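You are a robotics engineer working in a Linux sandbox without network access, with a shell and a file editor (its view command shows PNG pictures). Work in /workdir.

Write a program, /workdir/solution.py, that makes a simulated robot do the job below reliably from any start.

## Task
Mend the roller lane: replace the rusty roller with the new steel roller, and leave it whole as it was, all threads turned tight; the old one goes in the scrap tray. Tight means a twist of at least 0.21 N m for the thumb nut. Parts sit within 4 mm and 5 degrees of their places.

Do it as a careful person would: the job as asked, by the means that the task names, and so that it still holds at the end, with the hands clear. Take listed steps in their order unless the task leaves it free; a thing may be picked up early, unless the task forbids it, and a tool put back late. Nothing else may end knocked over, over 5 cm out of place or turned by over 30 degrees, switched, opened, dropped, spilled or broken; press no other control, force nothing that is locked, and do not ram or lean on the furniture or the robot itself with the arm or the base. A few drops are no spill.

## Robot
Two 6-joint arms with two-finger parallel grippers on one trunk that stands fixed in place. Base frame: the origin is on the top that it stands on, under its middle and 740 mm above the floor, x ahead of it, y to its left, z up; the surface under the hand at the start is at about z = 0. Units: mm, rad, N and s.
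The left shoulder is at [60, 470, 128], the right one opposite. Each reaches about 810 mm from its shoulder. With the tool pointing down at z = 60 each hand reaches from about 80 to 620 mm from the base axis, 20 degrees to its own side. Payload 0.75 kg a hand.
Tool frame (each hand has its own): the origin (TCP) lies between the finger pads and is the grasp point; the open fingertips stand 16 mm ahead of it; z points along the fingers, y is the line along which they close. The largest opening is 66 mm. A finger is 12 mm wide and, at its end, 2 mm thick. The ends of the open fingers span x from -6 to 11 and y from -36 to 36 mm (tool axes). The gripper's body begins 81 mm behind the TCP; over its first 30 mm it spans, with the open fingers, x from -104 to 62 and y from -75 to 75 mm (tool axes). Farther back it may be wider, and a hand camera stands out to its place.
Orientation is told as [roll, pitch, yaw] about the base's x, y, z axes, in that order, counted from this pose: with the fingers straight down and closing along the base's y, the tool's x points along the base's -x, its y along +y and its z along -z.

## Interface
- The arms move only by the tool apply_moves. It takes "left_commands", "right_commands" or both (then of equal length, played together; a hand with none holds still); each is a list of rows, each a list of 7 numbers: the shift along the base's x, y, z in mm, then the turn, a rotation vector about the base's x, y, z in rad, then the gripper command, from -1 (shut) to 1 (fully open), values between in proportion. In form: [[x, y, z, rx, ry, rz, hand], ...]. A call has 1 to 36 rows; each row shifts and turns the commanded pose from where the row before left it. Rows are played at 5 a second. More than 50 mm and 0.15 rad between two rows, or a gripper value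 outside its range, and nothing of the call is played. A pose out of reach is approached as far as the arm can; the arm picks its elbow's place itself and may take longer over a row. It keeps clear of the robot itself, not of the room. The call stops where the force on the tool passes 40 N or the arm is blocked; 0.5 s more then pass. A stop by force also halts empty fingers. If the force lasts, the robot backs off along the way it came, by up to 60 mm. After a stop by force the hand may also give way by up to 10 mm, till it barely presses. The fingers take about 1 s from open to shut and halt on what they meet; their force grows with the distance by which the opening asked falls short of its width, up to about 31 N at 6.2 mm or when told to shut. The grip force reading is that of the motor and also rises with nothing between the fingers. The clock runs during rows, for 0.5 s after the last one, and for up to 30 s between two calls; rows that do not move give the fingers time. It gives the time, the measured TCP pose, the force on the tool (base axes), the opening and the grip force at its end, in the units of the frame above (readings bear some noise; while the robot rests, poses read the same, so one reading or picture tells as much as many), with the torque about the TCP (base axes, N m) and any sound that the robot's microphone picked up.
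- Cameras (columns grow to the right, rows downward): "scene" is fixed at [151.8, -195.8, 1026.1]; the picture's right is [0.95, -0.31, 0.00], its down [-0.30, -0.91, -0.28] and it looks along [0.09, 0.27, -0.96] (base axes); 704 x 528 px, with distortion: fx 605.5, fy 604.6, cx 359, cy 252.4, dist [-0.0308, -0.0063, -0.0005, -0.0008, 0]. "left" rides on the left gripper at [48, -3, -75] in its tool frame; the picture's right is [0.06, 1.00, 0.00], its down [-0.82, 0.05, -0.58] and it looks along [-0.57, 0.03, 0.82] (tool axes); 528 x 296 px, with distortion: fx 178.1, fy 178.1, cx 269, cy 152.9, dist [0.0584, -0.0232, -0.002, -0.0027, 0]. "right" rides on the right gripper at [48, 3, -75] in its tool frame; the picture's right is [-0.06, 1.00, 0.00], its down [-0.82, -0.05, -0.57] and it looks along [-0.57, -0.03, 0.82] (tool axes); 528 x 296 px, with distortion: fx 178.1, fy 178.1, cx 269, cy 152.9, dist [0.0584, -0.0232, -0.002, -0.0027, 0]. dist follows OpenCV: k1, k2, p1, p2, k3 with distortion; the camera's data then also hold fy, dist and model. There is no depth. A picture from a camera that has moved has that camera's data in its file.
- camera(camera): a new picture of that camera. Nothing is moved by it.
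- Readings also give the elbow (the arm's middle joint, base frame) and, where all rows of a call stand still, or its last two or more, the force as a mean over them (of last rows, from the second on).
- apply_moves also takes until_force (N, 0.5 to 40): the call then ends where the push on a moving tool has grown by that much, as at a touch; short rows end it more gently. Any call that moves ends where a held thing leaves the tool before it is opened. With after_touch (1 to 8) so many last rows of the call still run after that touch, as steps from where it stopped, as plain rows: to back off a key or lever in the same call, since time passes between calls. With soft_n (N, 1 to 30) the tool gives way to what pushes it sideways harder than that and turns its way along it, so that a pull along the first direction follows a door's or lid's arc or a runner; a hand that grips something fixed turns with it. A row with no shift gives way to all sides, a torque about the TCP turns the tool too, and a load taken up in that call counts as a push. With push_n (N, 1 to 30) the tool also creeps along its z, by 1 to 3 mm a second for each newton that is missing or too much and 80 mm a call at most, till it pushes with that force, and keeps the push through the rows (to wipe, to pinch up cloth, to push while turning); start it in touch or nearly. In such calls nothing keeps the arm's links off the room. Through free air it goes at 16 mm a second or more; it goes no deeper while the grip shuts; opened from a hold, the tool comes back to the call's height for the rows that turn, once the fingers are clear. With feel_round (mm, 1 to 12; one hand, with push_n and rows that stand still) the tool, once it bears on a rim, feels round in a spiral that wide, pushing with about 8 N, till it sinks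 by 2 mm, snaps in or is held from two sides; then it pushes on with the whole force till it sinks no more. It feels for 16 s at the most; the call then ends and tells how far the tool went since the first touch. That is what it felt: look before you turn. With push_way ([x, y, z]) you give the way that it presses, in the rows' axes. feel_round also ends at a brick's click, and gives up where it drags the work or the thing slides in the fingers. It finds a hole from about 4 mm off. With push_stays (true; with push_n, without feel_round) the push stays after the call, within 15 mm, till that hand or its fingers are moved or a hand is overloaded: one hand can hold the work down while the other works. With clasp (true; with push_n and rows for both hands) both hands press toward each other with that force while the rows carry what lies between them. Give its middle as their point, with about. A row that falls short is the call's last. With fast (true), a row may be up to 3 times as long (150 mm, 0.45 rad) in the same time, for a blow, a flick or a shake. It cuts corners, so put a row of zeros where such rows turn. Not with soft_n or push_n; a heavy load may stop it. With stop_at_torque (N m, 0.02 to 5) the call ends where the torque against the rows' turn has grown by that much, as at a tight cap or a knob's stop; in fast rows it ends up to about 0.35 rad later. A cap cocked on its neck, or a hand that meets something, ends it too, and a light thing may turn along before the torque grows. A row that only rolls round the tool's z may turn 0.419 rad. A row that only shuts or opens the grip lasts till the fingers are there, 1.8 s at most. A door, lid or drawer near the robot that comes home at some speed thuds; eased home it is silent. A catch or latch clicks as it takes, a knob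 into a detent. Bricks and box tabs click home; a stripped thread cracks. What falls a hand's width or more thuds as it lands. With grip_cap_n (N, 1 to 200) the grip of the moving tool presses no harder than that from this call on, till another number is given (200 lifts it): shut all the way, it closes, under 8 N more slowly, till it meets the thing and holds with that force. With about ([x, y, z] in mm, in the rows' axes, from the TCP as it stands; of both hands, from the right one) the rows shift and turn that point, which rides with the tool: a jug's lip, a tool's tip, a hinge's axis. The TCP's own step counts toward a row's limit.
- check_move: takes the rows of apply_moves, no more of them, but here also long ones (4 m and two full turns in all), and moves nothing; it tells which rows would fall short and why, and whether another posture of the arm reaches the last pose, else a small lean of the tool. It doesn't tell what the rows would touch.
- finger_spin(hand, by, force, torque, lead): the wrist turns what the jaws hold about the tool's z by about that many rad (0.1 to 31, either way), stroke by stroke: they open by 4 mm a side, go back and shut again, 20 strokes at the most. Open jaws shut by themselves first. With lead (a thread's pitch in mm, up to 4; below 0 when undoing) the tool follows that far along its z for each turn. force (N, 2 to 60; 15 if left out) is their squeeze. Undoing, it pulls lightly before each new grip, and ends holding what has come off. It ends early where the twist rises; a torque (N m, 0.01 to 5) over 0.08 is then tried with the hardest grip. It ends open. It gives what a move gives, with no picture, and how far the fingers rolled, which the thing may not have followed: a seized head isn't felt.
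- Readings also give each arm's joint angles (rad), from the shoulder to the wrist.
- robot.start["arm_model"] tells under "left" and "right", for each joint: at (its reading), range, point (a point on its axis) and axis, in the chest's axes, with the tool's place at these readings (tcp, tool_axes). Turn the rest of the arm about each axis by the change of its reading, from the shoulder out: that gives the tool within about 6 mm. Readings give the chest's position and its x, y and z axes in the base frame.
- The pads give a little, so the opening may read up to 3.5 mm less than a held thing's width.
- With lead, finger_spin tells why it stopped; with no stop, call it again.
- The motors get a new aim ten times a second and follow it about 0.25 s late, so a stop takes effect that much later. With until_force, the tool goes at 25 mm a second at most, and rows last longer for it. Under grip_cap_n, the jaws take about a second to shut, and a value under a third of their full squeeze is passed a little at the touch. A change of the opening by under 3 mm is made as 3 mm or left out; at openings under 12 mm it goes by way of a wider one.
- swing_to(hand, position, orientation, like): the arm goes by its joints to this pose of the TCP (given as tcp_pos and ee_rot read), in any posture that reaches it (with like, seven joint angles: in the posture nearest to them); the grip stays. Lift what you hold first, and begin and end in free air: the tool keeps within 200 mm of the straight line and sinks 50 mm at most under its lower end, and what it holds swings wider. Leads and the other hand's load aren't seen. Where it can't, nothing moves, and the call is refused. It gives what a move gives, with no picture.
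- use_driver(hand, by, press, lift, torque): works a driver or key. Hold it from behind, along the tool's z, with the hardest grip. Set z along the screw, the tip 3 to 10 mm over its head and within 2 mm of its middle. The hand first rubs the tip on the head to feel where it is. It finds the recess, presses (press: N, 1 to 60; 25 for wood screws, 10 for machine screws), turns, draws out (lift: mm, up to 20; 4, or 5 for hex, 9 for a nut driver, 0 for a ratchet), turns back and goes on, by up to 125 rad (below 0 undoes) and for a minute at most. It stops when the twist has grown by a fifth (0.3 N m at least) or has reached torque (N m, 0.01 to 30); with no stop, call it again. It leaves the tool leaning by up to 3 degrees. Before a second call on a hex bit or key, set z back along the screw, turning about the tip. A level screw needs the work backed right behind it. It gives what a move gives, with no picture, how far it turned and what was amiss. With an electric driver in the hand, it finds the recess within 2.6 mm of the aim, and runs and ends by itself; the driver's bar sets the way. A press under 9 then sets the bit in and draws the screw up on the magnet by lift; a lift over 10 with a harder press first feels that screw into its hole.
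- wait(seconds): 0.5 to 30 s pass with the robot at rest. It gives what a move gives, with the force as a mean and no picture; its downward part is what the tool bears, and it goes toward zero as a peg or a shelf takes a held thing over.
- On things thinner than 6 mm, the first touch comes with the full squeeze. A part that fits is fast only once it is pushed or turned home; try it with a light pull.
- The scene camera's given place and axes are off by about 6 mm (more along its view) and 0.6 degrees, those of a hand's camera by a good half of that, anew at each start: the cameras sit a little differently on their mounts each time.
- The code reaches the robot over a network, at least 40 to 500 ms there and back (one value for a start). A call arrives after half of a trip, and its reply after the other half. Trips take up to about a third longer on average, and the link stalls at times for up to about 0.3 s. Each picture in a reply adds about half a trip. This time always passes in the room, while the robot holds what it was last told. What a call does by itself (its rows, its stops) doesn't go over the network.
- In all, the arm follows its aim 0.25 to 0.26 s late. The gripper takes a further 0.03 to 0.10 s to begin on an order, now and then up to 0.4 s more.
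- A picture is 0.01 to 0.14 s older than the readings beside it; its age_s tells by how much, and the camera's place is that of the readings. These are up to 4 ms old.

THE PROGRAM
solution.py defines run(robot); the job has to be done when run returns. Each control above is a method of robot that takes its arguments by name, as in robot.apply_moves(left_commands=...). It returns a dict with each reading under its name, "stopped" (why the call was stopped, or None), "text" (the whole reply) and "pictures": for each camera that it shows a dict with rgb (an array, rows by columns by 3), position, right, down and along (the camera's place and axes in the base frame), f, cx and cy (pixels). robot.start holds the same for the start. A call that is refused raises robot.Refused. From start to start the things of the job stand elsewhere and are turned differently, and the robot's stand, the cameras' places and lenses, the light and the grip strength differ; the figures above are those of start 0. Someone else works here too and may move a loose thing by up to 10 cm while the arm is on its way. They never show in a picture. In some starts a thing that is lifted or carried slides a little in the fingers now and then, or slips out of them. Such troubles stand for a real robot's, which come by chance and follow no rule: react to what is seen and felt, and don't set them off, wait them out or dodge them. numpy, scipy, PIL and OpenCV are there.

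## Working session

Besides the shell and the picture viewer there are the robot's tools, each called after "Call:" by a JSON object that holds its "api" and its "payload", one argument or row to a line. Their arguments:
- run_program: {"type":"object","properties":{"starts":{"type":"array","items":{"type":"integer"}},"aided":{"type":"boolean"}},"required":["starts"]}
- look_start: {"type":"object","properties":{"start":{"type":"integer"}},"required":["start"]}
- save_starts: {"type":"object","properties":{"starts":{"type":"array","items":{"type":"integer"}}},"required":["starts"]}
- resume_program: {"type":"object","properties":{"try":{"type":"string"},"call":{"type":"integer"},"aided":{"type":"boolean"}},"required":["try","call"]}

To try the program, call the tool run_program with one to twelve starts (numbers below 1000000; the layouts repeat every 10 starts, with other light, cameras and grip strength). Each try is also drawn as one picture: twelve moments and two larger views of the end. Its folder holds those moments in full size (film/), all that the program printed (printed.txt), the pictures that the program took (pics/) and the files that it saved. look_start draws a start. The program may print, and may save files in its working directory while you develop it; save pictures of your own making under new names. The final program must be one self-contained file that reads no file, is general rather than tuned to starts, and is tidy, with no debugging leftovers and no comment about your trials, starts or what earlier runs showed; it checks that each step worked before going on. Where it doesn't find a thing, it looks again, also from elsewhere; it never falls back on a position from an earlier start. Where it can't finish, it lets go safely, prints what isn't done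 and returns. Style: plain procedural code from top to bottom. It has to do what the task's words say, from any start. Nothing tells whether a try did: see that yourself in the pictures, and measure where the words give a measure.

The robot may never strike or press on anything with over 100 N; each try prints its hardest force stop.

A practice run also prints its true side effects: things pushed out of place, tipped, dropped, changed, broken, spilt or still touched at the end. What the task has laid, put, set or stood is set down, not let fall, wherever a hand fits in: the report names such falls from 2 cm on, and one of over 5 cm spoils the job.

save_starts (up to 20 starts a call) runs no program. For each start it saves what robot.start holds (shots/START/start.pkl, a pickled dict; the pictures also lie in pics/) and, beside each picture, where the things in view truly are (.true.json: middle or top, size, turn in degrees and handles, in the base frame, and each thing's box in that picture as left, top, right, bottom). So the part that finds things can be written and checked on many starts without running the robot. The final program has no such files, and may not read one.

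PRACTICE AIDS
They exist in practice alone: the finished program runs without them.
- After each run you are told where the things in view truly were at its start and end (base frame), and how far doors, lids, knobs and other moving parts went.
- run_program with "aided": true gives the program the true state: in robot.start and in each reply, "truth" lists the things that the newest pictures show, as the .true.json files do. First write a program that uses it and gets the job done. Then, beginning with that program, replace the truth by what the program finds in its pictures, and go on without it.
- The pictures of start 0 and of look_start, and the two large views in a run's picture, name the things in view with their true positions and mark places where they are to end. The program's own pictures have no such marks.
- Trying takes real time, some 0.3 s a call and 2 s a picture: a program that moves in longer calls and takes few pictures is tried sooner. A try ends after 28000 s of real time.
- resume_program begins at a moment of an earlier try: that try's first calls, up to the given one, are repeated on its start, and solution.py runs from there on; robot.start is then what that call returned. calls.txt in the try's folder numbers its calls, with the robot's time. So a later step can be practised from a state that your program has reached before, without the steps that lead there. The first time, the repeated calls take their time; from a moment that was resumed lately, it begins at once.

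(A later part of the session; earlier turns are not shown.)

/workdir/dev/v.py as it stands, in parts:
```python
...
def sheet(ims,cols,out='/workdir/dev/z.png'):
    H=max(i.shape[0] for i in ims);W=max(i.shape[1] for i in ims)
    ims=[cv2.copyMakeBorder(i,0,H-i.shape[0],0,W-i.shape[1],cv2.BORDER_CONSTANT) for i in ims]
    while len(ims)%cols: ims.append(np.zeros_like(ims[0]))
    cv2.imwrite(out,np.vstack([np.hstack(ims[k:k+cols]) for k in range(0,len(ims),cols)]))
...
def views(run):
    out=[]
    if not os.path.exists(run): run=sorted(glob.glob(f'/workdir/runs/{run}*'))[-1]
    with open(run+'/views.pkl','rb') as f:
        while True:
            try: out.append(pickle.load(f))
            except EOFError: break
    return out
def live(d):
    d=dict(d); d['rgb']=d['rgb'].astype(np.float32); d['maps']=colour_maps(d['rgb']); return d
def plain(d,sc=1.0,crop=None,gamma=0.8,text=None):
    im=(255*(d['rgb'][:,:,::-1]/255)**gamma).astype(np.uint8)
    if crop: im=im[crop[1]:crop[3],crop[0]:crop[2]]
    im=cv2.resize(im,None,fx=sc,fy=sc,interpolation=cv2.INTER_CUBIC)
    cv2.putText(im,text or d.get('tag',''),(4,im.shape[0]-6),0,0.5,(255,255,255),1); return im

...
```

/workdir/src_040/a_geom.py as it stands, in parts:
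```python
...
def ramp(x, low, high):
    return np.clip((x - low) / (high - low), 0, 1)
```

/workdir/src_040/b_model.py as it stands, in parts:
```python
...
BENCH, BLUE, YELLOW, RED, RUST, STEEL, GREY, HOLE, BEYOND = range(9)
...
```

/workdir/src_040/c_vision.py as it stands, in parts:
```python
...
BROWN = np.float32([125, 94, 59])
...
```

```bash
cd /workdir && for s in 134 135; do sed -n '1,40p' runs/041_start$s/log.txt | cut -c1-170; echo ...; sed -n '/^scrap rusty/,$p' runs/041_start$s/log.txt | grep -n "tray\|TROUBLE\|SHORT" | cut -c1-190 | head -50; echo; done
```

```text
survey lane [c0]
  find_lane [c0]
    v0 search lane [228. 163.   0. -64.] 0.57 was [300. 100.   0. -90.] 1.3s
   -> 3
  inspect left lane 3 [c3]
    v1 search lane [222.  161.9   0.  -63.6] 0.47 was [228.  164.9   0.  -65.6] 0.7s
    v1 locate lane ok 0.81/667 at [205.2 155.6 193.8  24.3] corr [ 0.  -1.3 -0.9  1.4 -2.3 -3.4] thing [0.1 0.1 0.  0.2]
    v2 search lane [231.1 165.    0.  -63.5] 0.46 was [228.1 165.    0.  -65.5] 0.7s
    v2 locate lane ok 0.79/545 at [138.5 169.2 202.8  -3.4] corr [-0.2 -0.7 -0.2 -0.   0.  -0.1] thing [0.  0.1 0.  0.1]
    v3 search lane [228.1 162.1   0.  -67.4] 0.46 was [228.1 165.1   0.  -65.4] 0.7s
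    v3 locate lane ok 0.85/527 at [ 268.4  246.9  196.2 -118.8] corr [-0.3  1.5 -0.1  0.   0.2  0.1] thing [-0.  -0.1  0.  -0.1]
   -> True
  v4 locate lane ok 0.81/296 at [379.9 382.4 261.6 -15.5] corr [-1.6  0.4  0.8 -0.  -0.2  0.2] thing [ 0. -0.  0. -0.]
  v5 locate lane FAILED 0.00/0 at [372.3 582.2 259.1  20.7] corr [ 0.  0.  0.  0. -0.  0.] thing [0. 0. 0. 0.]
  v6 locate lane FAILED 0.00/0 at [249.6 740.7 262.4  55. ] corr [ 0.  0.  0.  0.  0. -0.] thing [0. 0. 0. 0.]
  hunt scrap tray 17.5 [c16]
    v7 search scrap tray [ 393.  -191.    17.5    2. ] 0.96 was [300.  100.   17.5   0. ] 0.4s
    inspect right scrap tray 3 [c18]
      v8 search scrap tray [ 402.  -182.    17.5    0. ] 0.85 was [ 393.  -191.    17.5    2. ] 0.1s
      v8 locate scrap tray ok 0.94/93 at [ 391.  -215.4  196.2   91.3] corr [-3.9 -5.3 -0.5  0.1  0.6  0.8] thing [ 0.2  0.5  0.  -0.1]
      v9 search scrap tray [ 396.2 -187.5   17.5    3.9] 0.04 was [ 393.2 -190.5   17.5    1.9] 0.1s
      v10 search scrap tray [ 477.2 -133.5   17.5   87.9] 0.07 was [ 393.2 -190.5   17.5    1.9] 0.1s
      v11 search scrap tray [ 411.2 -187.5   17.5    3.9] 0.6 was [ 393.2 -190.5   17.5    1.9] 0.1s
      v11 locate scrap tray ok 0.93/82 at [ 286.4 -276.5  201.3   39.7] corr [-1.3  2.7 -0.  -0.6  0.   0.1] thing [ 2.1 -1.9  0.   0.1]
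     -> True
  hunt new roller 30.0 [c26]
    v12 search new roller [254. -74.  30.   2.] 0.74 was [300. 100.  30.   0.] 0.6s
    inspect right new roller 1 [c28]
      v13 search new roller [254. -66.  30.   0.] 0.86 was [254. -74.  30.   2.] 0.1s
      v13 locate new roller ok 0.76/72 at [ 253.7 -101.8  195.5   91.8] corr [-1.5 -4.9  0.6  0.2 -0.1  1.4] thing [ 0.2  0.9  0.  -1.6]
     -> True
share_bench [c33]
share_bench [c33]
CHECKPOINT 33 before 0 far thumb nut t 101.1 cpu 12
lay_aside far thumb nut [c33]
  take left far thumb nut [c33]
    unscrew left far thumb nut [c33]
      approach left far thumb nut [c33]
        v14 locate lane ok 0.77/412 at [307.3 203.6 147.4 -48. ] corr [ 0.7 -0.4  0.2  0.1  0.1 -0.1] thing [-0.  0.  0.  0.]
        v15 locate lane ok 0.75/380 at [306.  199.9 144.9 -47.6] corr [-0.  -0.  -0.3  0.   0.  -0.1] thing [0. 0. 0. 0.]
...
33:  find_again right scrap tray [c499]
34:    inspect right scrap tray [c499]
36:      v90 search scrap tray [ 392.3 -186.4   17.5    4. ] 0.18 was [ 395.3 -192.4   17.5    2. ] 0.1s
38:      v91 search scrap tray [ 395.3 -198.4   17.5    4. ] 0.13 was [ 395.3 -192.4   17.5    2. ] 0.1s
40:      v92 search scrap tray [ 401.3 -186.4   17.5    8. ] 0.02 was [ 395.3 -192.4   17.5    2. ] 0.1s
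42:      v93 search scrap tray [ 401.3 -189.4   17.5  -12. ] 0.08 was [ 395.3 -192.4   17.5    2. ] 0.1s
44:    hunt scrap tray 17.5 0.04 [c507]
45:      v94 search scrap tray [ 393.  -191.    17.5    4. ] 0.97 was [300.  100.   17.5   2. ] 0.4s
46:      inspect right scrap tray 1 [c509]
48:        v95 search scrap tray [ 393.  -188.    17.5    2. ] 0.2 was [ 393.  -191.    17.5    4. ] 0.1s
50:        v96 search scrap tray [ 396.  -197.    17.5    2. ] 0.12 was [ 393.  -191.    17.5    4. ] 0.1s
52:        v97 search scrap tray [ 399.  -188.    17.5   10. ] 0.02 was [ 393.  -191.    17.5    4. ] 0.1s
54:        v98 search scrap tray [ 402.  -188.    17.5  -14. ] 0.07 was [ 393.  -191.    17.5    4. ] 0.1s
56:      v99 search scrap tray [ 405.  -218.    17.5    4. ] 0.6 was [300.  100.   17.5   2. ] 0.4s
57:      inspect right scrap tray 1 [c523]
59:        v100 search scrap tray [ 393.  -194.    17.5    2. ] 0.13 was [ 405.  -218.    17.5    4. ] 0.1s
61:        v101 search scrap tray [ 393.  -197.    17.5    6. ] 0.07 was [ 405.  -218.    17.5    4. ] 0.1s
63:        v102 search scrap tray [ 411.  -188.    17.5    2. ] 0.07 was [ 405.  -218.    17.5    4. ] 0.1s
65:        v103 search scrap tray [ 387.  -170.    17.5   14. ] 0.08 was [ 405.  -218.    17.5    4. ] 0.1s
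67:      v104 search scrap tray [318.   16.   17.5  68. ] -0.01 was [300.  100.   17.5   2. ] 0.3s
68:      v105 search scrap tray [333.   22.   17.5 -36. ] -0.01 was [300.  100.   17.5   2. ] 0.4s
69:      v106 search scrap tray [378.  124.   17.5  40. ] -0.01 was [300.  100.   17.5   2. ] 0.3s
71:      v107 search scrap tray [ 483.  -122.    17.5  -88. ] 0.07 was [300.  100.   17.5   2. ] 0.4s
73:      v108 search scrap tray [ 396.  -185.    17.5    4. ] 0.15 was [300.  100.   17.5   2. ] 0.4s
75:      v109 search scrap tray [ 387.  -200.    17.5   12. ] 0.45 was [300.  100.   17.5   2. ] 0.4s
76:      inspect right scrap tray 1 [c544]
78:        v110 search scrap tray [ 393.  -191.    17.5    6. ] 0.17 was [ 387.  -200.    17.5   12. ] 0.1s
80:        v111 search scrap tray [ 396.  -197.    17.5    2. ] 0.14 was [ 387.  -200.    17.5   12. ] 0.1s
82:        v112 search scrap tray [ 411.  -191.    17.5    2. ] 0.05 was [ 387.  -200.    17.5   12. ] 0.1s
84:        v113 search scrap tray [ 423.  -218.    17.5   30. ] 0.09 was [ 387.  -200.    17.5   12. ] 0.1s
87:      v114 search scrap tray [378.  124.   17.5  72. ] -0.01 was [300.  100.   17.5   2. ] 0.4s
88:    TROUBLE hunt the scrap tray cannot be found
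89:  TROUBLE find_again the scrap tray cannot be found
90:TROUBLE scrap the scrap tray cannot be found

survey lane [c0]
  find_lane [c0]
    v0 search lane [294. 205.   0. -72.] 0.22 was [300. 100.   0. -90.] 1.2s
   -> 3
  inspect left lane 3 [c3]
    v1 search lane [306.2 221.9   0.  -75.7] 0.52 was [294.2 206.9   0.  -73.7] 0.7s
    v1 locate lane ok 0.84/720 at [270.2 203.  201.8  16.4] corr [-7.3 -9.2 -0.4 -3.1  2.2  2.5] thing [ 0.1 -0.   0.  -0.1]
    v2 search lane [297.3 206.9   0.  -75.9] 0.46 was [294.3 206.9   0.  -73.9] 0.7s
    v2 locate lane ok 0.85/624 at [205.7 189.9 201.6   9. ] corr [-0.1 -0.2 -0.4  0.  -0.  -0. ] thing [ 0.  0.  0. -0.]
    v3 search lane [294.3 203.9   0.  -75.9] 0.54 was [294.3 206.9   0.  -73.9] 0.7s
    v3 locate lane ok 0.80/562 at [ 314.6  296.4  198.9 -105.9] corr [-0.8  0.9  0.9 -0.1 -0.1  0. ] thing [ 0.1 -0.   0.  -0.1]
   -> True
  v4 locate lane ok 0.71/405 at [382.4 381.2 258.4 -15.2] corr [ 0.1  0.6 -0.4 -0.5  0.1 -0.2] thing [ 0. -0.  0. -0.]
  v5 locate lane FAILED 0.00/0 at [371.  583.4 261.8  20.3] corr [ 0.  0.  0. -0.  0. -0.] thing [0. 0. 0. 0.]
  v6 locate lane FAILED 0.00/0 at [247.9 738.9 262.5  55. ] corr [ 0.  0.  0. -0. -0.  0.] thing [0. 0. 0. 0.]
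  hunt scrap tray 17.5 [c15]
    v7 search scrap tray [ 150.  -215.    17.5   18. ] 0.5 was [300.  100.   17.5   0. ] 0.4s
    inspect right scrap tray 3 [c17]
      v8 search scrap tray [ 141.  -209.    17.5   12. ] 0.9 was [ 150.  -215.    17.5   18. ] 0.1s
      v8 locate scrap tray ok 0.93/85 at [ 158.1 -238.4  201.8  107.6] corr [ 7.6 -2.  -0.6  0.  -0.6  4.5] thing [-0.2  0.3  0.  -1.5]
      v9 search scrap tray [ 149.8 -208.7   17.5   14.5] 0.71 was [ 149.8 -214.7   17.5   16.5] 0.1s
      v9 locate scrap tray ok 0.88/60 at [ 203.9 -286.   199.4  128.1] corr [ 1.4 -2.7  0.2  0.1  0.8  0.4] thing [0.2 0.7 0.  0.1]
      v10 search scrap tray [ 153.  -220.    17.5   18.6] 0.72 was [ 150.  -214.    17.5   16.6] 0.1s
      v10 locate scrap tray ok 0.85/82 at [  64.  -236.9  198.6   13.7] corr [ 0.6  6.9 -0.4 -0.4 -0.1 -0.3] thing [ 0.1 -1.1  0.   0.5]
     -> True
  hunt new roller 30.0 [c24]
    v11 search new roller [258. -80.  30.  -2.] 0.85 was [300. 100.  30.   0.] 0.6s
    inspect right new roller 1 [c27]
      v12 search new roller [260. -78.  30.   0.] 0.84 was [258. -80.  30.  -2.] 0.1s
      v12 locate new roller ok 0.44/42 at [ 256.3 -109.5  196.9   87.5] corr [-4.  -2.1  2.6  0.4 -0.4 -0.8] thing [0.2 0.3 0.  1.1]
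     -> True
share_bench [c32]
share_bench [c32]
CHECKPOINT 32 before 0 far thumb nut t 88.2 cpu 12
lay_aside far thumb nut [c32]
  take left far thumb nut [c32]
    unscrew left far thumb nut [c32]
      approach left far thumb nut [c32]
        v13 locate lane ok 0.67/370 at [376.5 235.  148.1 -37.5] corr [ 0.  -0.7 -0.1  0.3  0.1 -0.1] thing [-0.   0.1  0.   0. ]
        v14 locate lane ok 0.66/380 at [377.4 229.8 144.9 -37. ] corr [ 0.2 -0.   0.   0.   0.1  0. ] thing [-0.1  0.   0.  -0. ]
...
33:  find_again right scrap tray [c523]
34:    inspect right scrap tray [c523]
36:      v91 search scrap tray [ 147.2 -215.1   17.5   15.1] 0.39 was [ 150.2 -215.1   17.5   17.1] 0.1s
38:      v92 search scrap tray [ 153.2 -221.1   17.5   15.1] 0.2 was [ 150.2 -215.1   17.5   17.1] 0.1s
40:      v93 search scrap tray [ 153.2 -215.1   17.5   15.1] 0.09 was [ 150.2 -215.1   17.5   17.1] 0.1s
42:      v94 search scrap tray [ 147.2 -215.1   17.5   15.1] 0.27 was [ 150.2 -215.1   17.5   17.1] 0.1s
44:    hunt scrap tray 17.5 0.3 [c531]
45:      v95 search scrap tray [ 105.  -230.    17.5   23.1] 0.3 was [300.  100.   17.5  17.1] 0.4s
46:      v96 search scrap tray [ 198.  -236.    17.5   87.1] 0.39 was [300.  100.   17.5  17.1] 0.4s
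47:      v97 search scrap tray [321.   28.   17.5  55.1] -0.01 was [300.  100.   17.5  17.1] 0.3s
48:      v98 search scrap tray [309.   31.   17.5 -48.9] -0.01 was [300.  100.   17.5  17.1] 0.4s
49:      v99 search scrap tray [309.   31.   17.5  79.1] -0.01 was [300.  100.   17.5  17.1] 0.4s
51:      v100 search scrap tray [ 204.  -134.    17.5  103.1] 0.08 was [300.  100.   17.5  17.1] 0.4s
53:      v101 search scrap tray [ 153.  -203.    17.5   11.1] 0.35 was [300.  100.   17.5  17.1] 0.4s
55:      v102 search scrap tray [309.   31.   17.5 -40.9] -0.01 was [300.  100.   17.5  17.1] 0.4s
57:      v103 search scrap tray [309.   31.   17.5  11.1] -0.01 was [300.  100.   17.5  17.1] 0.4s
58:    TROUBLE hunt the scrap tray cannot be found
59:  TROUBLE find_again the scrap tray cannot be found
60:TROUBLE scrap the scrap tray cannot be found
```

```bash
cd /workdir && cat > dev/t6.py <<'EOF'
exec(open('/workdir/dev/v.py').read())
ims=[]
for run,ns in (('041_start134',(8,9,90,91)),('041_start135',(8,91,92,93))):
    V=views(run)
    for n in ns:
        v=live(V[n]); ims.append(plain(v,0.9,gamma=1))
        m=np.uint8(255*np.dstack([v['maps'][BENCH],v['maps'][RUST],v['maps'][RED]]))*v['free'][...,None].astype(np.uint8)
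        ims.append(cv2.resize(m,None,fx=0.9,fy=0.9))
sheet(ims,4)
EOF
python3 dev/t6.py; sed -n '1,/^def cast/p' src/c_vision.py
```

```text
# ---------------------------------------------------------------- pictures

BROWN = np.float32([125, 94, 59])


def colour_maps(rgb):
    """How much each pixel looks like each material, from 0 to 1. The bench's brown sets the exposure."""
    soft = cv2.GaussianBlur(rgb, (0, 0), 0.6)
    clipped = ramp(soft[..., 0], 220, 242)
    for _ in range(2):
        r, g, b = cv2.split(soft)
        hue, tint = (g - b) / np.maximum(r - b, 4), (r - b) / (r + 10)
        brown = (np.abs(hue - 0.53) < 0.12) & (np.abs(tint - 0.49) < 0.13) & (r > 50)
        if brown.mean() > 0.05:
            soft = soft * (BROWN / np.median(soft[::3, ::3][brown[::3, ::3]], 0)) ** 0.7
    maps = np.zeros((8,) + r.shape, np.float32)
    maps[BLUE] = ramp((b - r) / (b + 12), 0.12, 0.35)
    glare = np.maximum(0.25 * ramp(r, 190, 240), 0.19 * clipped)
    maps[YELLOW] = ramp(hue, 0.62, 0.72) * ramp(tint + glare, 0.34, 0.46) * ramp(r, 70, 110)
    maps[RED] = ramp(hue, 0.30, 0.18) * ramp(tint, 0.14, 0.26) * ramp(r, 40, 70)
    maps[RUST] = ramp(hue, 0.18, 0.28) * ramp(hue, 0.49, 0.42) * ramp(tint, 0.42, 0.54) * ramp(r, 30, 55)
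    plain = (1 - maps[BLUE]) * (1 - maps[RED]) * (1 - maps[YELLOW])
    maps[STEEL] = plain * ramp(tint, 0.45, 0.37) * ramp(g, 45, 80)
    maps[GREY] = plain * ramp(tint, 0.38, 0.26) * ramp(g, 150, 110)
    maps[BENCH] = ramp(tint, 0.35, 0.44) * ramp(tint, 0.68, 0.60) * ramp(hue, 0.36, 0.45) * ramp(hue, 0.72, 0.63)
    maps[HOLE] = -1.5 * np.log(r + g + b + 20)
    return maps


def make_view(picture, gains=1):
    rgb = np.float32(np.minimum(picture["rgb"] * gains, 255 * np.min(gains)))
    T = np.eye(4)
    T[:3, :3] = Rotation.from_matrix(np.array([picture[k] for k in ("right", "down", "along")]).T).as_matrix()
    T[:3, 3] = picture["position"]
    return {"rgb": rgb, "maps": colour_maps(rgb), "T": T, "free": np.ones(rgb.shape[:2], bool),
            "f": np.array([picture["f"], picture.get("fy", picture["f"])]),
            "c": np.array([picture["cx"], picture["cy"]]),
            "dist": np.array(picture.get("dist", np.zeros(5)), float)}


def distort(view, xy):
    k1, k2, p1, p2, k3 = view["dist"]
    x, y = xy[..., 0], xy[..., 1]
    r2 = x * x + y * y
    q = np.minimum(r2, 3.2)
    k = 1 + q * (k1 + q * (k2 + q * k3))
    return np.stack([x * k + 2 * p1 * x * y + p2 * (r2 + 2 * x * x), y * k + p1 * (r2 + 2 * y * y) + 2 * p2 * x * y], -1)


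def project(view, points):
    """Pixels of points given in the camera's frame."""
    xy = np.clip(points[..., :2] / np.maximum(points[..., 2:], 1e-3), -6, 6)
    return distort(view, xy) * view["f"] + view["c"]


def rays(view, pixels):
    """Directions in the camera's frame (z = 1) that the pixels look along."""
    goal = (np.asarray(pixels, float) - view["c"]) / view["f"]
    xy = goal.copy()
    for _ in range(8):
        xy += goal - distort(view, xy)
    return np.concatenate([xy, np.ones(xy.shape[:-1] + (1,))], -1)


def usable(view, pixels, margin=2):
    height, width = view["free"].shape
    x, y = np.round(pixels[..., 0]).astype(int), np.round(pixels[..., 1]).astype(int)
    inside = (x >= margin) & (x < width - margin) & (y >= margin) & (y < height - margin)
    return inside & view["free"][np.clip(y, 0, height - 1), np.clip(x, 0, width - 1)]


def sample(image, pixels):
    pixels = pixels.astype(np.float32)
    return cv2.remap(image, pixels[..., 0], pixels[..., 1], cv2.INTER_LINEAR, borderMode=cv2.BORDER_REPLICATE)


def cast(things, directions):
```

View /workdir/dev/z.png

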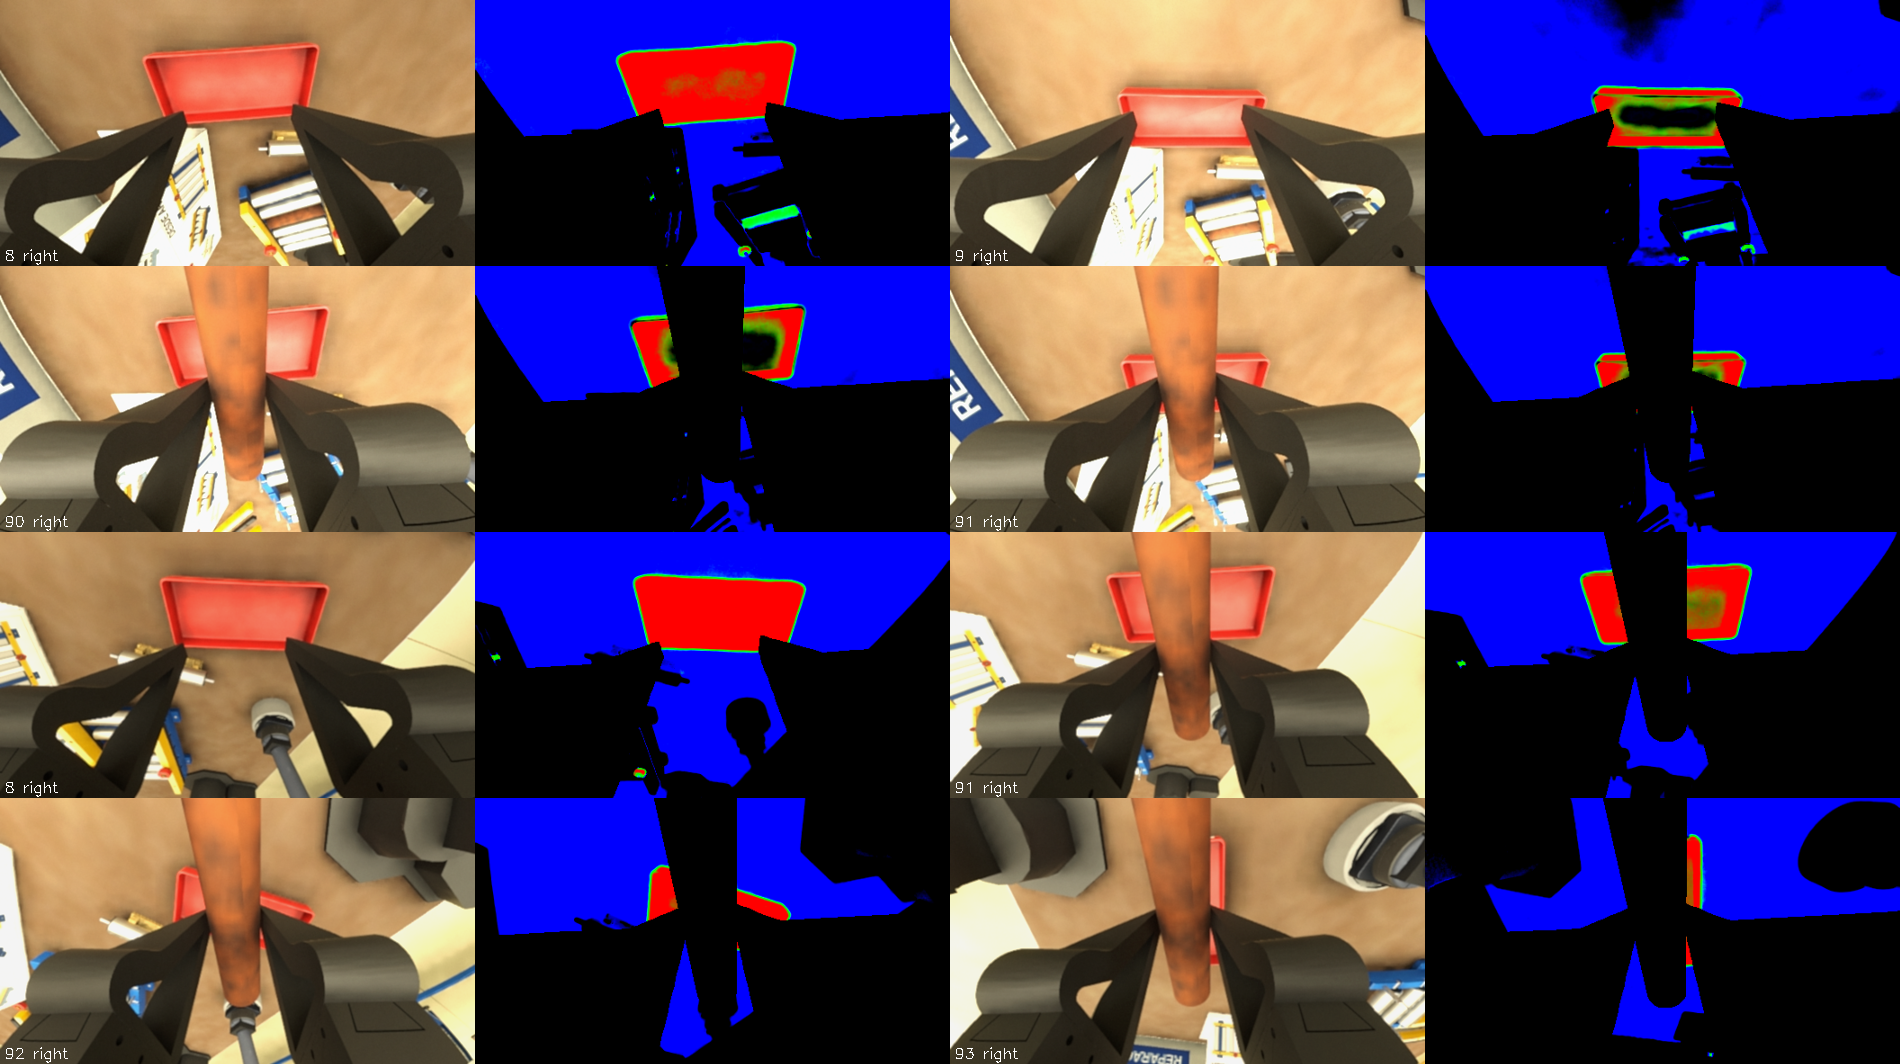

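```bash
cd /workdir && for f in runs/033_*/log.txt runs/034_*/log.txt runs/040_*/log.txt runs/041_*/log.txt; do echo -n "${f:5:12} "; grep "search scrap tray\|locate scrap tray" $f | sed 's/.*search scrap tray \[[^]]*\] \([-0-9.]*\) .*/\1/; s/.*locate scrap tray \([a-zA-Z]*\) \([0-9./]*\).*/(\2)/' | head -16 | tr '\n' ' '; echo; done
```

```text
033_start110 0.97 0.88 (0.89/89) 0.78 (0.86/59) 0.97 (0.73/72) 0.48 (0.84/54) 0.57 (0.88/84) 
033_start111 0.93 0.94 (0.95/99) 0.56 (0.87/60) 0.25 0.91 (0.88/71) 0.45 (0.89/66) 0.56 (0.93/83) 
033_start112 0.96 0.92 (0.93/97) 0.73 (0.88/63) 0.76 (0.95/100) 0.46 (0.85/58) 0.58 (0.90/84) 
033_start113 0.97 0.92 (0.88/100) 0.83 (0.90/77) 0.94 (0.90/82) 0.43 (0.85/68) 0.57 (0.94/88) 
033_start114 0.96 0.9 (0.95/92) 0.73 (0.90/52) 0.61 (0.85/87) 0.49 (0.85/58) 0.6 (0.95/95) 
033_start115 0.96 0.86 (0.91/83) 0.75 (0.91/62) 0.91 (0.82/80) 0.49 (0.83/53) 0.58 (0.91/83) 
033_start116 0.95 0.95 (0.91/108) 0.79 (0.87/66) 0.87 (0.83/84) 0.47 (0.87/61) 0.58 (0.97/89) 
033_start117 0.93 0.84 (0.87/73) 0.67 (0.88/68) 0.68 (0.85/90) 0.51 (0.88/69) 0.57 (0.94/96) 
033_start118 0.94 0.94 (0.92/102) 0.85 (0.88/68) 0.9 (0.88/68) 0.42 (0.86/57) 0.57 (0.92/94) 
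033_start119 0.98 0.81 (0.95/103) 0.67 (0.93/66) 0.98 (0.74/77) 0.43 (0.92/66) 0.55 (0.95/91) 
034_start120 0.97 0.87 (0.89/81) 0.8 (0.96/71) 0.5 (0.89/79) 0.42 (0.82/47) 0.57 (0.93/90) 
034_start121 0.96 0.94 (0.87/97) 0.77 (0.80/59) 0.55 (0.69/89) 0.42 (0.90/53) 0.59 (0.95/94) 
034_start122 0.19 0.53 0.8 (0.88/77) 0.69 (0.94/59) 0.46 (0.94/103) 0.42 (0.90/56) 0.58 (0.94/91) 
034_start123 0.96 0.92 (0.90/90) 0.84 (0.88/67) 0.95 (0.74/69) 
034_start124 0.96 0.9 (0.83/82) 0.75 (0.84/62) 0.93 (0.90/94) 0.47 (0.84/54) 0.58 (0.89/86) 
034_start125 0.94 0.91 (0.93/84) 0.78 (0.93/66) 0.97 (0.84/86) 0.44 (0.89/63) 0.58 (0.93/85) 
034_start126 0.96 0.95 (0.94/95) 0.77 (0.88/60) 0.56 (0.89/90) 0.48 (0.88/59) 0.59 (0.94/92) 
034_start127 0.97 0.88 (0.92/83) 0.69 (0.96/65) 0.98 (0.84/86) 0.48 (0.88/59) 0.57 (0.92/83) 
034_start128 0.97 0.93 (0.88/112) 0.78 (0.90/75) 0.9 (0.87/88) 0.45 (0.85/56) 0.57 (0.94/92) 
034_start129 0.95 0.77 (0.74/61) 0.65 (0.96/64) 0.82 (0.81/84) 0.48 (0.83/62) 0.57 (0.96/91) 
040_start130 0.97 0.85 (0.80/70) 0.78 (0.90/64) 0.9 (0.83/81) 0.43 (0.91/52) 0.58 (0.89/82) 
040_start131 0.95 0.94 (0.93/96) 0.72 (0.80/56) 0.75 (0.77/92) 0.47 (0.87/54) 0.58 (0.95/88) 
040_start132 0.22 0.55 0.8 (0.84/76) 0.63 (0.88/61) 0.65 (0.89/94) 0.45 (0.87/54) 0.6 (0.94/98) 
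040_start133 0.97 0.87 (0.97/86) 0.87 (0.84/66) 0.59 (0.84/74) 0.42 (0.92/55) 0.57 (0.92/85) 
040_start134 0.96 0.85 (0.92/86) 0.04 0.08 0.61 (0.87/67) 
040_start135 0.5 0.9 (0.94/83) 0.69 (0.88/60) 0.68 (0.79/74) 
040_start136 0.96 0.94 (0.91/93) 0.77 (0.87/60) 0.94 (0.80/79) 0.47 (0.89/59) 0.59 (0.93/93) 
040_start137 0.97 0.83 (0.86/69) 0.69 (0.89/49) 0.93 (0.91/101) 0.45 (0.86/60) 0.56 (0.94/93) 
040_start138 0.96 0.94 (0.90/105) 0.82 (0.90/62) 0.74 (0.92/76) 0.46 (0.82/54) 0.58 (0.96/94) 
040_start139 0.97 0.8 (0.82/64) 0.63 (0.86/64) 0.81 (0.76/79) 0.47 (0.85/61) 0.57 (0.96/90) 
041_start134 0.96 0.85 (0.94/93) 0.04 0.07 0.6 (0.93/82) 0.18 0.13 0.02 0.08 0.97 0.2 0.12 0.02 0.07 
041_start135 0.5 0.9 (0.93/85) 0.71 (0.88/60) 0.72 (0.85/82) 0.39 0.2 0.09 0.27 0.3 0.39 -0.01 -0.01 -0.01 
041_start140 0.97 0.89 (0.79/76) 0.78 (0.87/60) 0.89 (0.79/73) 0.49 (0.80/49) 0.57 (0.92/83) 
041_start141 0.95 0.89 (0.89/84) 0.69 (0.89/65) 0.6 (0.87/105) 0.44 (0.90/55) 0.58 (0.96/87) 
041_start142 0.95 0.9 (0.97/95) 0.75 (0.85/69) 0.92 (0.92/97) 0.47 (0.88/61) 0.6 (0.93/93) 
041_start143 0.95 0.87 (0.92/84) 0.8 (0.93/68) 0.86 (0.86/76) 0.47 (0.85/61) 0.58 (0.82/76) 
```

```bash
cd /workdir && sed -n '/^def cast/,/^def from_above/p' src/c_vision.py; cat src/d_fingers.py
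```

```text
def cast(things, directions):
    """Depth and material of the first thing that each ray meets. Poses are in the camera's frame."""
    depth = np.full(len(directions), np.inf)
    material = np.full(len(directions), BENCH)
    for body, T in things:
        eye = inv(T)[:3, 3]
        d = T[:3, :3].T @ directions.T
        d[np.abs(d) < 1e-9] = 1e-9
        slowness = 1 / d
        width = np.abs(slowness)
        for axis, centre, half, stuff in body["solids"]:
            o = eye - centre
            middle, reach = -o[:, None] * slowness, half[:, None] * width
            near, far = (middle - reach).max(0), (middle + reach).min(0)
            hit = np.flatnonzero((near < far) & (near > 0) & (near < depth))
            near, far = near[hit], far[hit]
            if axis is not None:
                i, j = (axis + 1) % 3, (axis + 2) % 3
                a, b = d[i, hit] ** 2 + d[j, hit] ** 2, o[i] * d[i, hit] + o[j] * d[j, hit]
                square = b * b - a * (o[i] ** 2 + o[j] ** 2 - half[i] ** 2)
                root = np.sqrt(np.maximum(square, 0))
                near = np.maximum(near, (-b - root) / a)
                inside = (square > 0) & (near < np.minimum(far, (root - b) / a)) & (near < depth[hit])
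                if stuff == HOLE:
                    stuff = np.where(far < (root - b) / a, BEYOND, HOLE)[inside]
                hit, near = hit[inside], near[inside]
            depth[hit], material[hit] = near, stuff
    return depth, material


def outline(body, eye):
    """Points and tangents, about 1 mm apart, on a body's edges and on its cylinders' sides as seen from the eye."""
    points, tangents = [body["points"]], [body["tangents"]]
    for axis, centre, half, stuff in body["solids"]:
        if axis is not None and half[axis] > 3 and stuff != HOLE:
            along, radius = np.eye(3)[axis], half[axis - 1]
            toward = (eye - centre) * (1 - along)
            share = min(radius / norm(toward), 1.0)
            toward = toward / norm(toward)
            for side in (-1, 1):
                rim = centre + radius * (share * toward + side * np.sqrt(1 - share ** 2) * np.cross(along, toward))
                line = rim + np.outer(np.arange(1 - half[axis], half[axis]), along)
                points.append(line)
                tangents.append(np.tile(along, (len(line), 1)))
    return np.vstack(points), np.vstack(tangents)


def expected_edges(view, body, T, others):
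    """The body's edges that should show in the picture, with the materials on their two sides."""
    points, tangents = outline(body, inv(T)[:3, 3])
    seen = apply(T, points)
    pixels = project(view, seen)
    keep = np.flatnonzero((seen[:, 2] > 15) & usable(view, pixels, 4))
    points, tangents, seen, pixels = points[keep], tangents[keep], seen[keep], pixels[keep]
    way = project(view, seen + 0.2 * tangents @ T[:3, :3].T) - pixels
    normals = way[:, ::-1] * [1, -1] / (norm(way, axis=1, keepdims=True) + 1e-9)
    things = [(body, T)] + list(others)
    keep = np.flatnonzero(cast(things, seen / seen[:, 2:])[0] > seen[:, 2] - 0.7)
    cells = pixels[keep] // 4 @ [4, 4000] + np.round(np.arctan2(*normals[keep].T) / (np.pi / 4)) % 4
    keep = keep[np.unique(cells, return_index=True)[1]]
    points, pixels, normals = points[keep], pixels[keep], normals[keep]
    beside = pixels + np.array([-2.2, -0.3, 0.3, 2.2])[:, None, None] * normals
    stuff = cast(things, rays(view, beside).reshape(-1, 3))[1].reshape(4, -1)
    keep = (stuff[0] == stuff[1]) & (stuff[2] == stuff[3]) & (stuff[1] != stuff[2])
    keep &= (usable(view, beside) & (stuff != BEYOND)).all(0)
    return points[keep], pixels[keep], normals[keep], stuff[1][keep], stuff[2][keep]


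def summit(curves, best):
    """Where between its neighbours each curve's peak lies, in steps."""
    a, b, c = (curves[np.arange(len(best)), best + k] for k in (-1, 0, 1))
    return np.clip(0.5 * (a - c) / np.minimum(a - 2 * b + c, -1e-6), -1, 1)


def refine(misses, x, trust, prior, reach):
    """Robust least squares on misses in pixels over a shift and a turn. Returns them and their covariance."""
    for width in np.geomspace(reach, max(0.22 * reach, 0.55), 5):
        miss = misses(x)
        J = np.array([(misses(x + step) - miss) / step.sum() for step in np.diag([1e-2] * 3 + [1e-4] * 3)]).T
        weight = trust / (1 + (miss / width) ** 2) ** 2
        cov = inv(J.T @ (J * weight[:, None]) + prior)
        x = x - cov @ (J.T @ (weight * miss) + prior @ x)
    return x, cov


def find_edges(view, pixels, normals, before, behind, reach):
    """How far along its normal each edge truly lies, and whether it was found."""
    steps = np.arange(-reach - 3, reach + 3.01, 0.5)
    line = pixels[:, None] + steps[:, None] * normals[:, None]
    maps = np.array([sample(m, line) for m in view["maps"]])
    rows = np.arange(len(pixels))
    sign = maps[before, rows] * (behind != HOLE)[:, None] - maps[behind, rows] * (before != HOLE)[:, None]
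    side = normals[:, None, ::-1] * [1, -1]
    colour = sum(sample(view["rgb"], line + k * side) for k in (-0.8, 0, 0.8)) / 3
    count = len(steps) - 12
    contrast = sum(sign[:, 6 - k:6 - k + count] - sign[:, 6 + k:6 + k + count] for k in (2, 3, 4, 5)) / 4
    slope = norm(colour[:, 7:7 + count] - colour[:, 5:5 + count], axis=2)
    peak = (slope >= np.roll(slope, 1, 1)) & (slope >= np.roll(slope, -1, 1)) & usable(view, line[:, 6:6 + count])
    peak[:, [0, -1]] = False
    score = np.where(peak, np.minimum(contrast, 1.5) + 0.5 * slope / (slope + 30) - 0.35 * np.abs(steps[6:-6]) / reach, -9)
    best = np.clip(score.argmax(1), 1, count - 2)
    found = peak[rows, best] & (contrast[rows, best] > 0.45) & (slope[rows, best] > 4)
    return steps[6 + best] + 0.5 * summit(slope, best), found


def fit(view, body, T0, pivot, spread, others=(), reaches=(10, 6, 4, 3)):
    """Refines a body's pose in the camera's frame on the picture's edges.

    T0 is the pose expected; spread is how far it may be off (or the covariance), along and about the axes of pivot.
    others are bodies with their poses, which hide it or show behind it. Besides the share of all edges that are met,
    the result tells that of the edges which fix the body's place along its length.
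    """
    spread = np.asarray(spread, float)
    prior = inv(spread if spread.ndim == 2 else np.diag(spread ** 2))
    back = inv(pivot)
    x = np.zeros(6)

    def moved(values):
        return pivot @ pose(values[:3], values[3:]) @ back @ T0

    result = {"T": T0, "share": 0.0, "lengthwise": 0.0, "count": 0, "expected": 0, "x": x, "cov": inv(prior)}
    for reach in reaches:
        points, pixels, normals, before, behind = expected_edges(view, body, moved(x), others)
        result["expected"] = max(len(points), result["count"])
        if len(points) < 8:
            return result
        offset, found = find_edges(view, pixels, normals, before, behind, reach)
        if found.sum() < 8:
            return result
        crosswise = np.abs(((project(view, apply(moved(x), points + [5, 0, 0])) - pixels) * normals).sum(1)) > 1
        points, normals = points[found], normals[found]
        goal = (pixels[found] * normals).sum(1) + offset[found]

        def misses(values):
            return (project(view, apply(moved(values), points)) * normals).sum(1) - goal

        x, cov = refine(misses, x, 0.4, prior, reach)
        good = np.abs(misses(x)) < 1.2
        result.update(T=moved(x), share=good.sum() / len(found), count=int(good.sum()), x=x, cov=cov,
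                      lengthwise=(good[crosswise[found]].sum() + 3) / (crosswise.sum() + 6))
    return result


def from_above(view, image, grid, height):

# ---------------------------------------------------------------- the hand cameras

def finger_corners(opening, side):
    """A finger's outline in the tool's frame: near edge, the two corners of the tip, far edge."""
    corners = np.array([[15.27, 17.33, -19.1], [8.83, 0.18, 15.9], [-1.16, -0.1, 15.08], [-15.96, 4.06, -24.92]])
    return (corners + [0, opening / 2, 0]) * [1, side, 1]


def hide_fingers(view, mount, opening):
    mask = np.zeros(view["free"].shape, np.uint8)
    for side in (-1, 1):
        a, b, c, d = finger_corners(opening, side)
        path = np.array([a + [0, 150 * side, 0], a, b, c, d, c + 1.8 * (d - c)])
        dense = np.vstack([np.linspace(p, q, 12) for p, q in zip(path, path[1:])])
        edge = project(view, apply(inv(mount), dense))
        out = view["c"][0] + 900 * side
        rim = np.vstack([[out, edge[0, 1]], edge, [edge[-1, 0], 900], [out, 900]])
        cv2.fillPoly(mask, [np.round(rim).astype(np.int32)], 1)
    view["free"] = cv2.dilate(mask, np.ones((3, 3), np.uint8)) == 0


def hide_body(view, body, T):
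    seen = apply(T, body["points"])
    hull = cv2.convexHull(np.round(project(view, seen[seen[:, 2] > 20])).astype(np.int32))
    mask = cv2.fillConvexPoly(np.zeros(view["free"].shape, np.uint8), hull, 1)
    view["free"] &= cv2.dilate(mask, np.ones((3, 3), np.uint8)) == 0


def fit_mount(view, opening, nominal):
    """The camera's true pose in the tool's frame, from the fingers' outlines in its picture."""
    spread = np.array([3, 2.5, 4, 0.004, 0.004, 0.004])
    points, tangents = [], []
    for side in (-1, 1):
        corners = finger_corners(opening, side)
        for k, shares in enumerate((np.linspace(0.1, 0.92, 14), np.linspace(0.25, 0.75, 6), np.linspace(0.08, 0.95, 14))):
            points.append(corners[k] + np.outer(shares, corners[k + 1] - corners[k]))
            tangents.append(np.tile(side * (corners[k + 1] - corners[k]), (len(shares), 1)))
    points, tangents = np.vstack(points), np.vstack(tangents)
    rows = np.arange(len(points))

    def mount(values):
        return pose(values[:3]) @ nominal @ pose(turn=values[3:])

    x = np.zeros(6)
    for reach in (20, 14, 9, 5, 3, 3):
        pixels = project(view, apply(inv(mount(x)), points))
        way = project(view, apply(inv(mount(x)), points + 0.01 * tangents)) - pixels
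        normals = way[:, ::-1] * [-1, 1] / norm(way, axis=1, keepdims=True)
        steps = np.arange(-reach - 1, reach + 1.01, 0.5)
        red = sample(view["rgb"][:, :, 0], pixels[:, None] + steps[:, None] * normals[:, None])
        rise = red[:, 4:] - red[:, :-4]
        best = np.clip((rise / (red[:, 4:] + red[:, :-4] + 30) * (red[:, :-4] < 80)).argmax(1), 1, rise.shape[1] - 2)
        for _ in range(2):
            best = np.clip(best + np.argmax([rise[rows, best + k] for k in (-1, 0, 1)], 0) - 1, 1, rise.shape[1] - 2)
        goal = (pixels * normals).sum(1) + steps[best + 2] + 0.5 * summit(rise, best)

        def misses(values):
            return (project(view, apply(inv(mount(values)), points)) * normals).sum(1) - goal

        x, _ = refine(misses, x, 2.0 * (rise[rows, best] > 15), np.diag(spread ** -2), reach)
    return mount(x)
```

```bash
cd /workdir && cat > dev/t7.py <<'EOF'
exec(open('/workdir/dev/v.py').read())
def norm_soft(rgb):
    soft = cv2.GaussianBlur(rgb, (0, 0), 0.6)
    clipped = ramp(soft[..., 0], 220, 242)
    for _ in range(2):
        r, g, b = cv2.split(soft)
        hue, tint = (g - b) / np.maximum(r - b, 4), (r - b) / (r + 10)
        brown = (np.abs(hue - 0.53) < 0.12) & (np.abs(tint - 0.49) < 0.13) & (r > 50)
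        if brown.mean() > 0.05:
            soft = soft * (BROWN / np.median(soft[::3, ::3][brown[::3, ::3]], 0)) ** 0.7
    return hue,tint,r,clipped
for run,n,pts in (('041_start134',9,[(270,130),(230,130),(270,105),(270,40),(100,60),(330,260)]),('041_start134',90,[(320,90),(200,90),(260,40),(260,90),(400,50),(100,50)]),('041_start135',91,[(325,85),(260,40),(400,40)])):
    v=live(views(run)[n]); h,t,r,c=norm_soft(v['rgb'])
    for x,y in pts: print(run,n,(x,y),v['rgb'][y,x],'hue %.2f tint %.2f r %.0f clip %.2f'%(h[y,x],t[y,x],r[y,x],c[y,x]))
    print(v['rgb'].reshape(-1,3).max(0))
EOF
python3 dev/t7.py
```

```text
041_start134 9 (270, 130) [249. 200. 170.] hue 0.40 tint 0.34 r 155 clip 1.00
041_start134 9 (230, 130) [249. 197. 165.] hue 0.40 tint 0.36 r 155 clip 1.00
041_start134 9 (270, 105) [243. 116.  87.] hue 0.20 tint 0.62 r 152 clip 1.00
041_start134 9 (270, 40) [249. 209. 144.] hue 0.60 tint 0.43 r 155 clip 1.00
041_start134 9 (100, 60) [243. 191. 127.] hue 0.54 tint 0.48 r 151 clip 1.00
041_start134 9 (330, 260) [249. 249. 223.] hue 0.76 tint 0.17 r 154 clip 1.00
[249. 249. 249.]
041_start134 90 (320, 90) [249. 193. 164.] hue 0.37 tint 0.36 r 160 clip 1.00
041_start134 90 (200, 90) [249. 113.  85.] hue 0.18 tint 0.64 r 159 clip 1.00
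041_start134 90 (260, 40) [237. 144.  82.] hue 0.40 tint 0.64 r 152 clip 0.79
041_start134 90 (260, 90) [222. 136.  80.] hue 0.39 tint 0.62 r 142 clip 0.08
041_start134 90 (400, 50) [243. 193. 130.] hue 0.54 tint 0.47 r 156 clip 1.00
041_start134 90 (100, 50) [237. 186. 124.] hue 0.54 tint 0.48 r 152 clip 0.75
[249. 249. 249.]
041_start135 91 (325, 85) [244. 149. 120.] hue 0.24 tint 0.50 r 173 clip 1.00
041_start135 91 (260, 40) [229. 131.  66.] hue 0.39 tint 0.68 r 163 clip 0.41
041_start135 91 (400, 40) [205. 158. 104.] hue 0.53 tint 0.48 r 146 clip 0.00
[244. 244. 244.]
```

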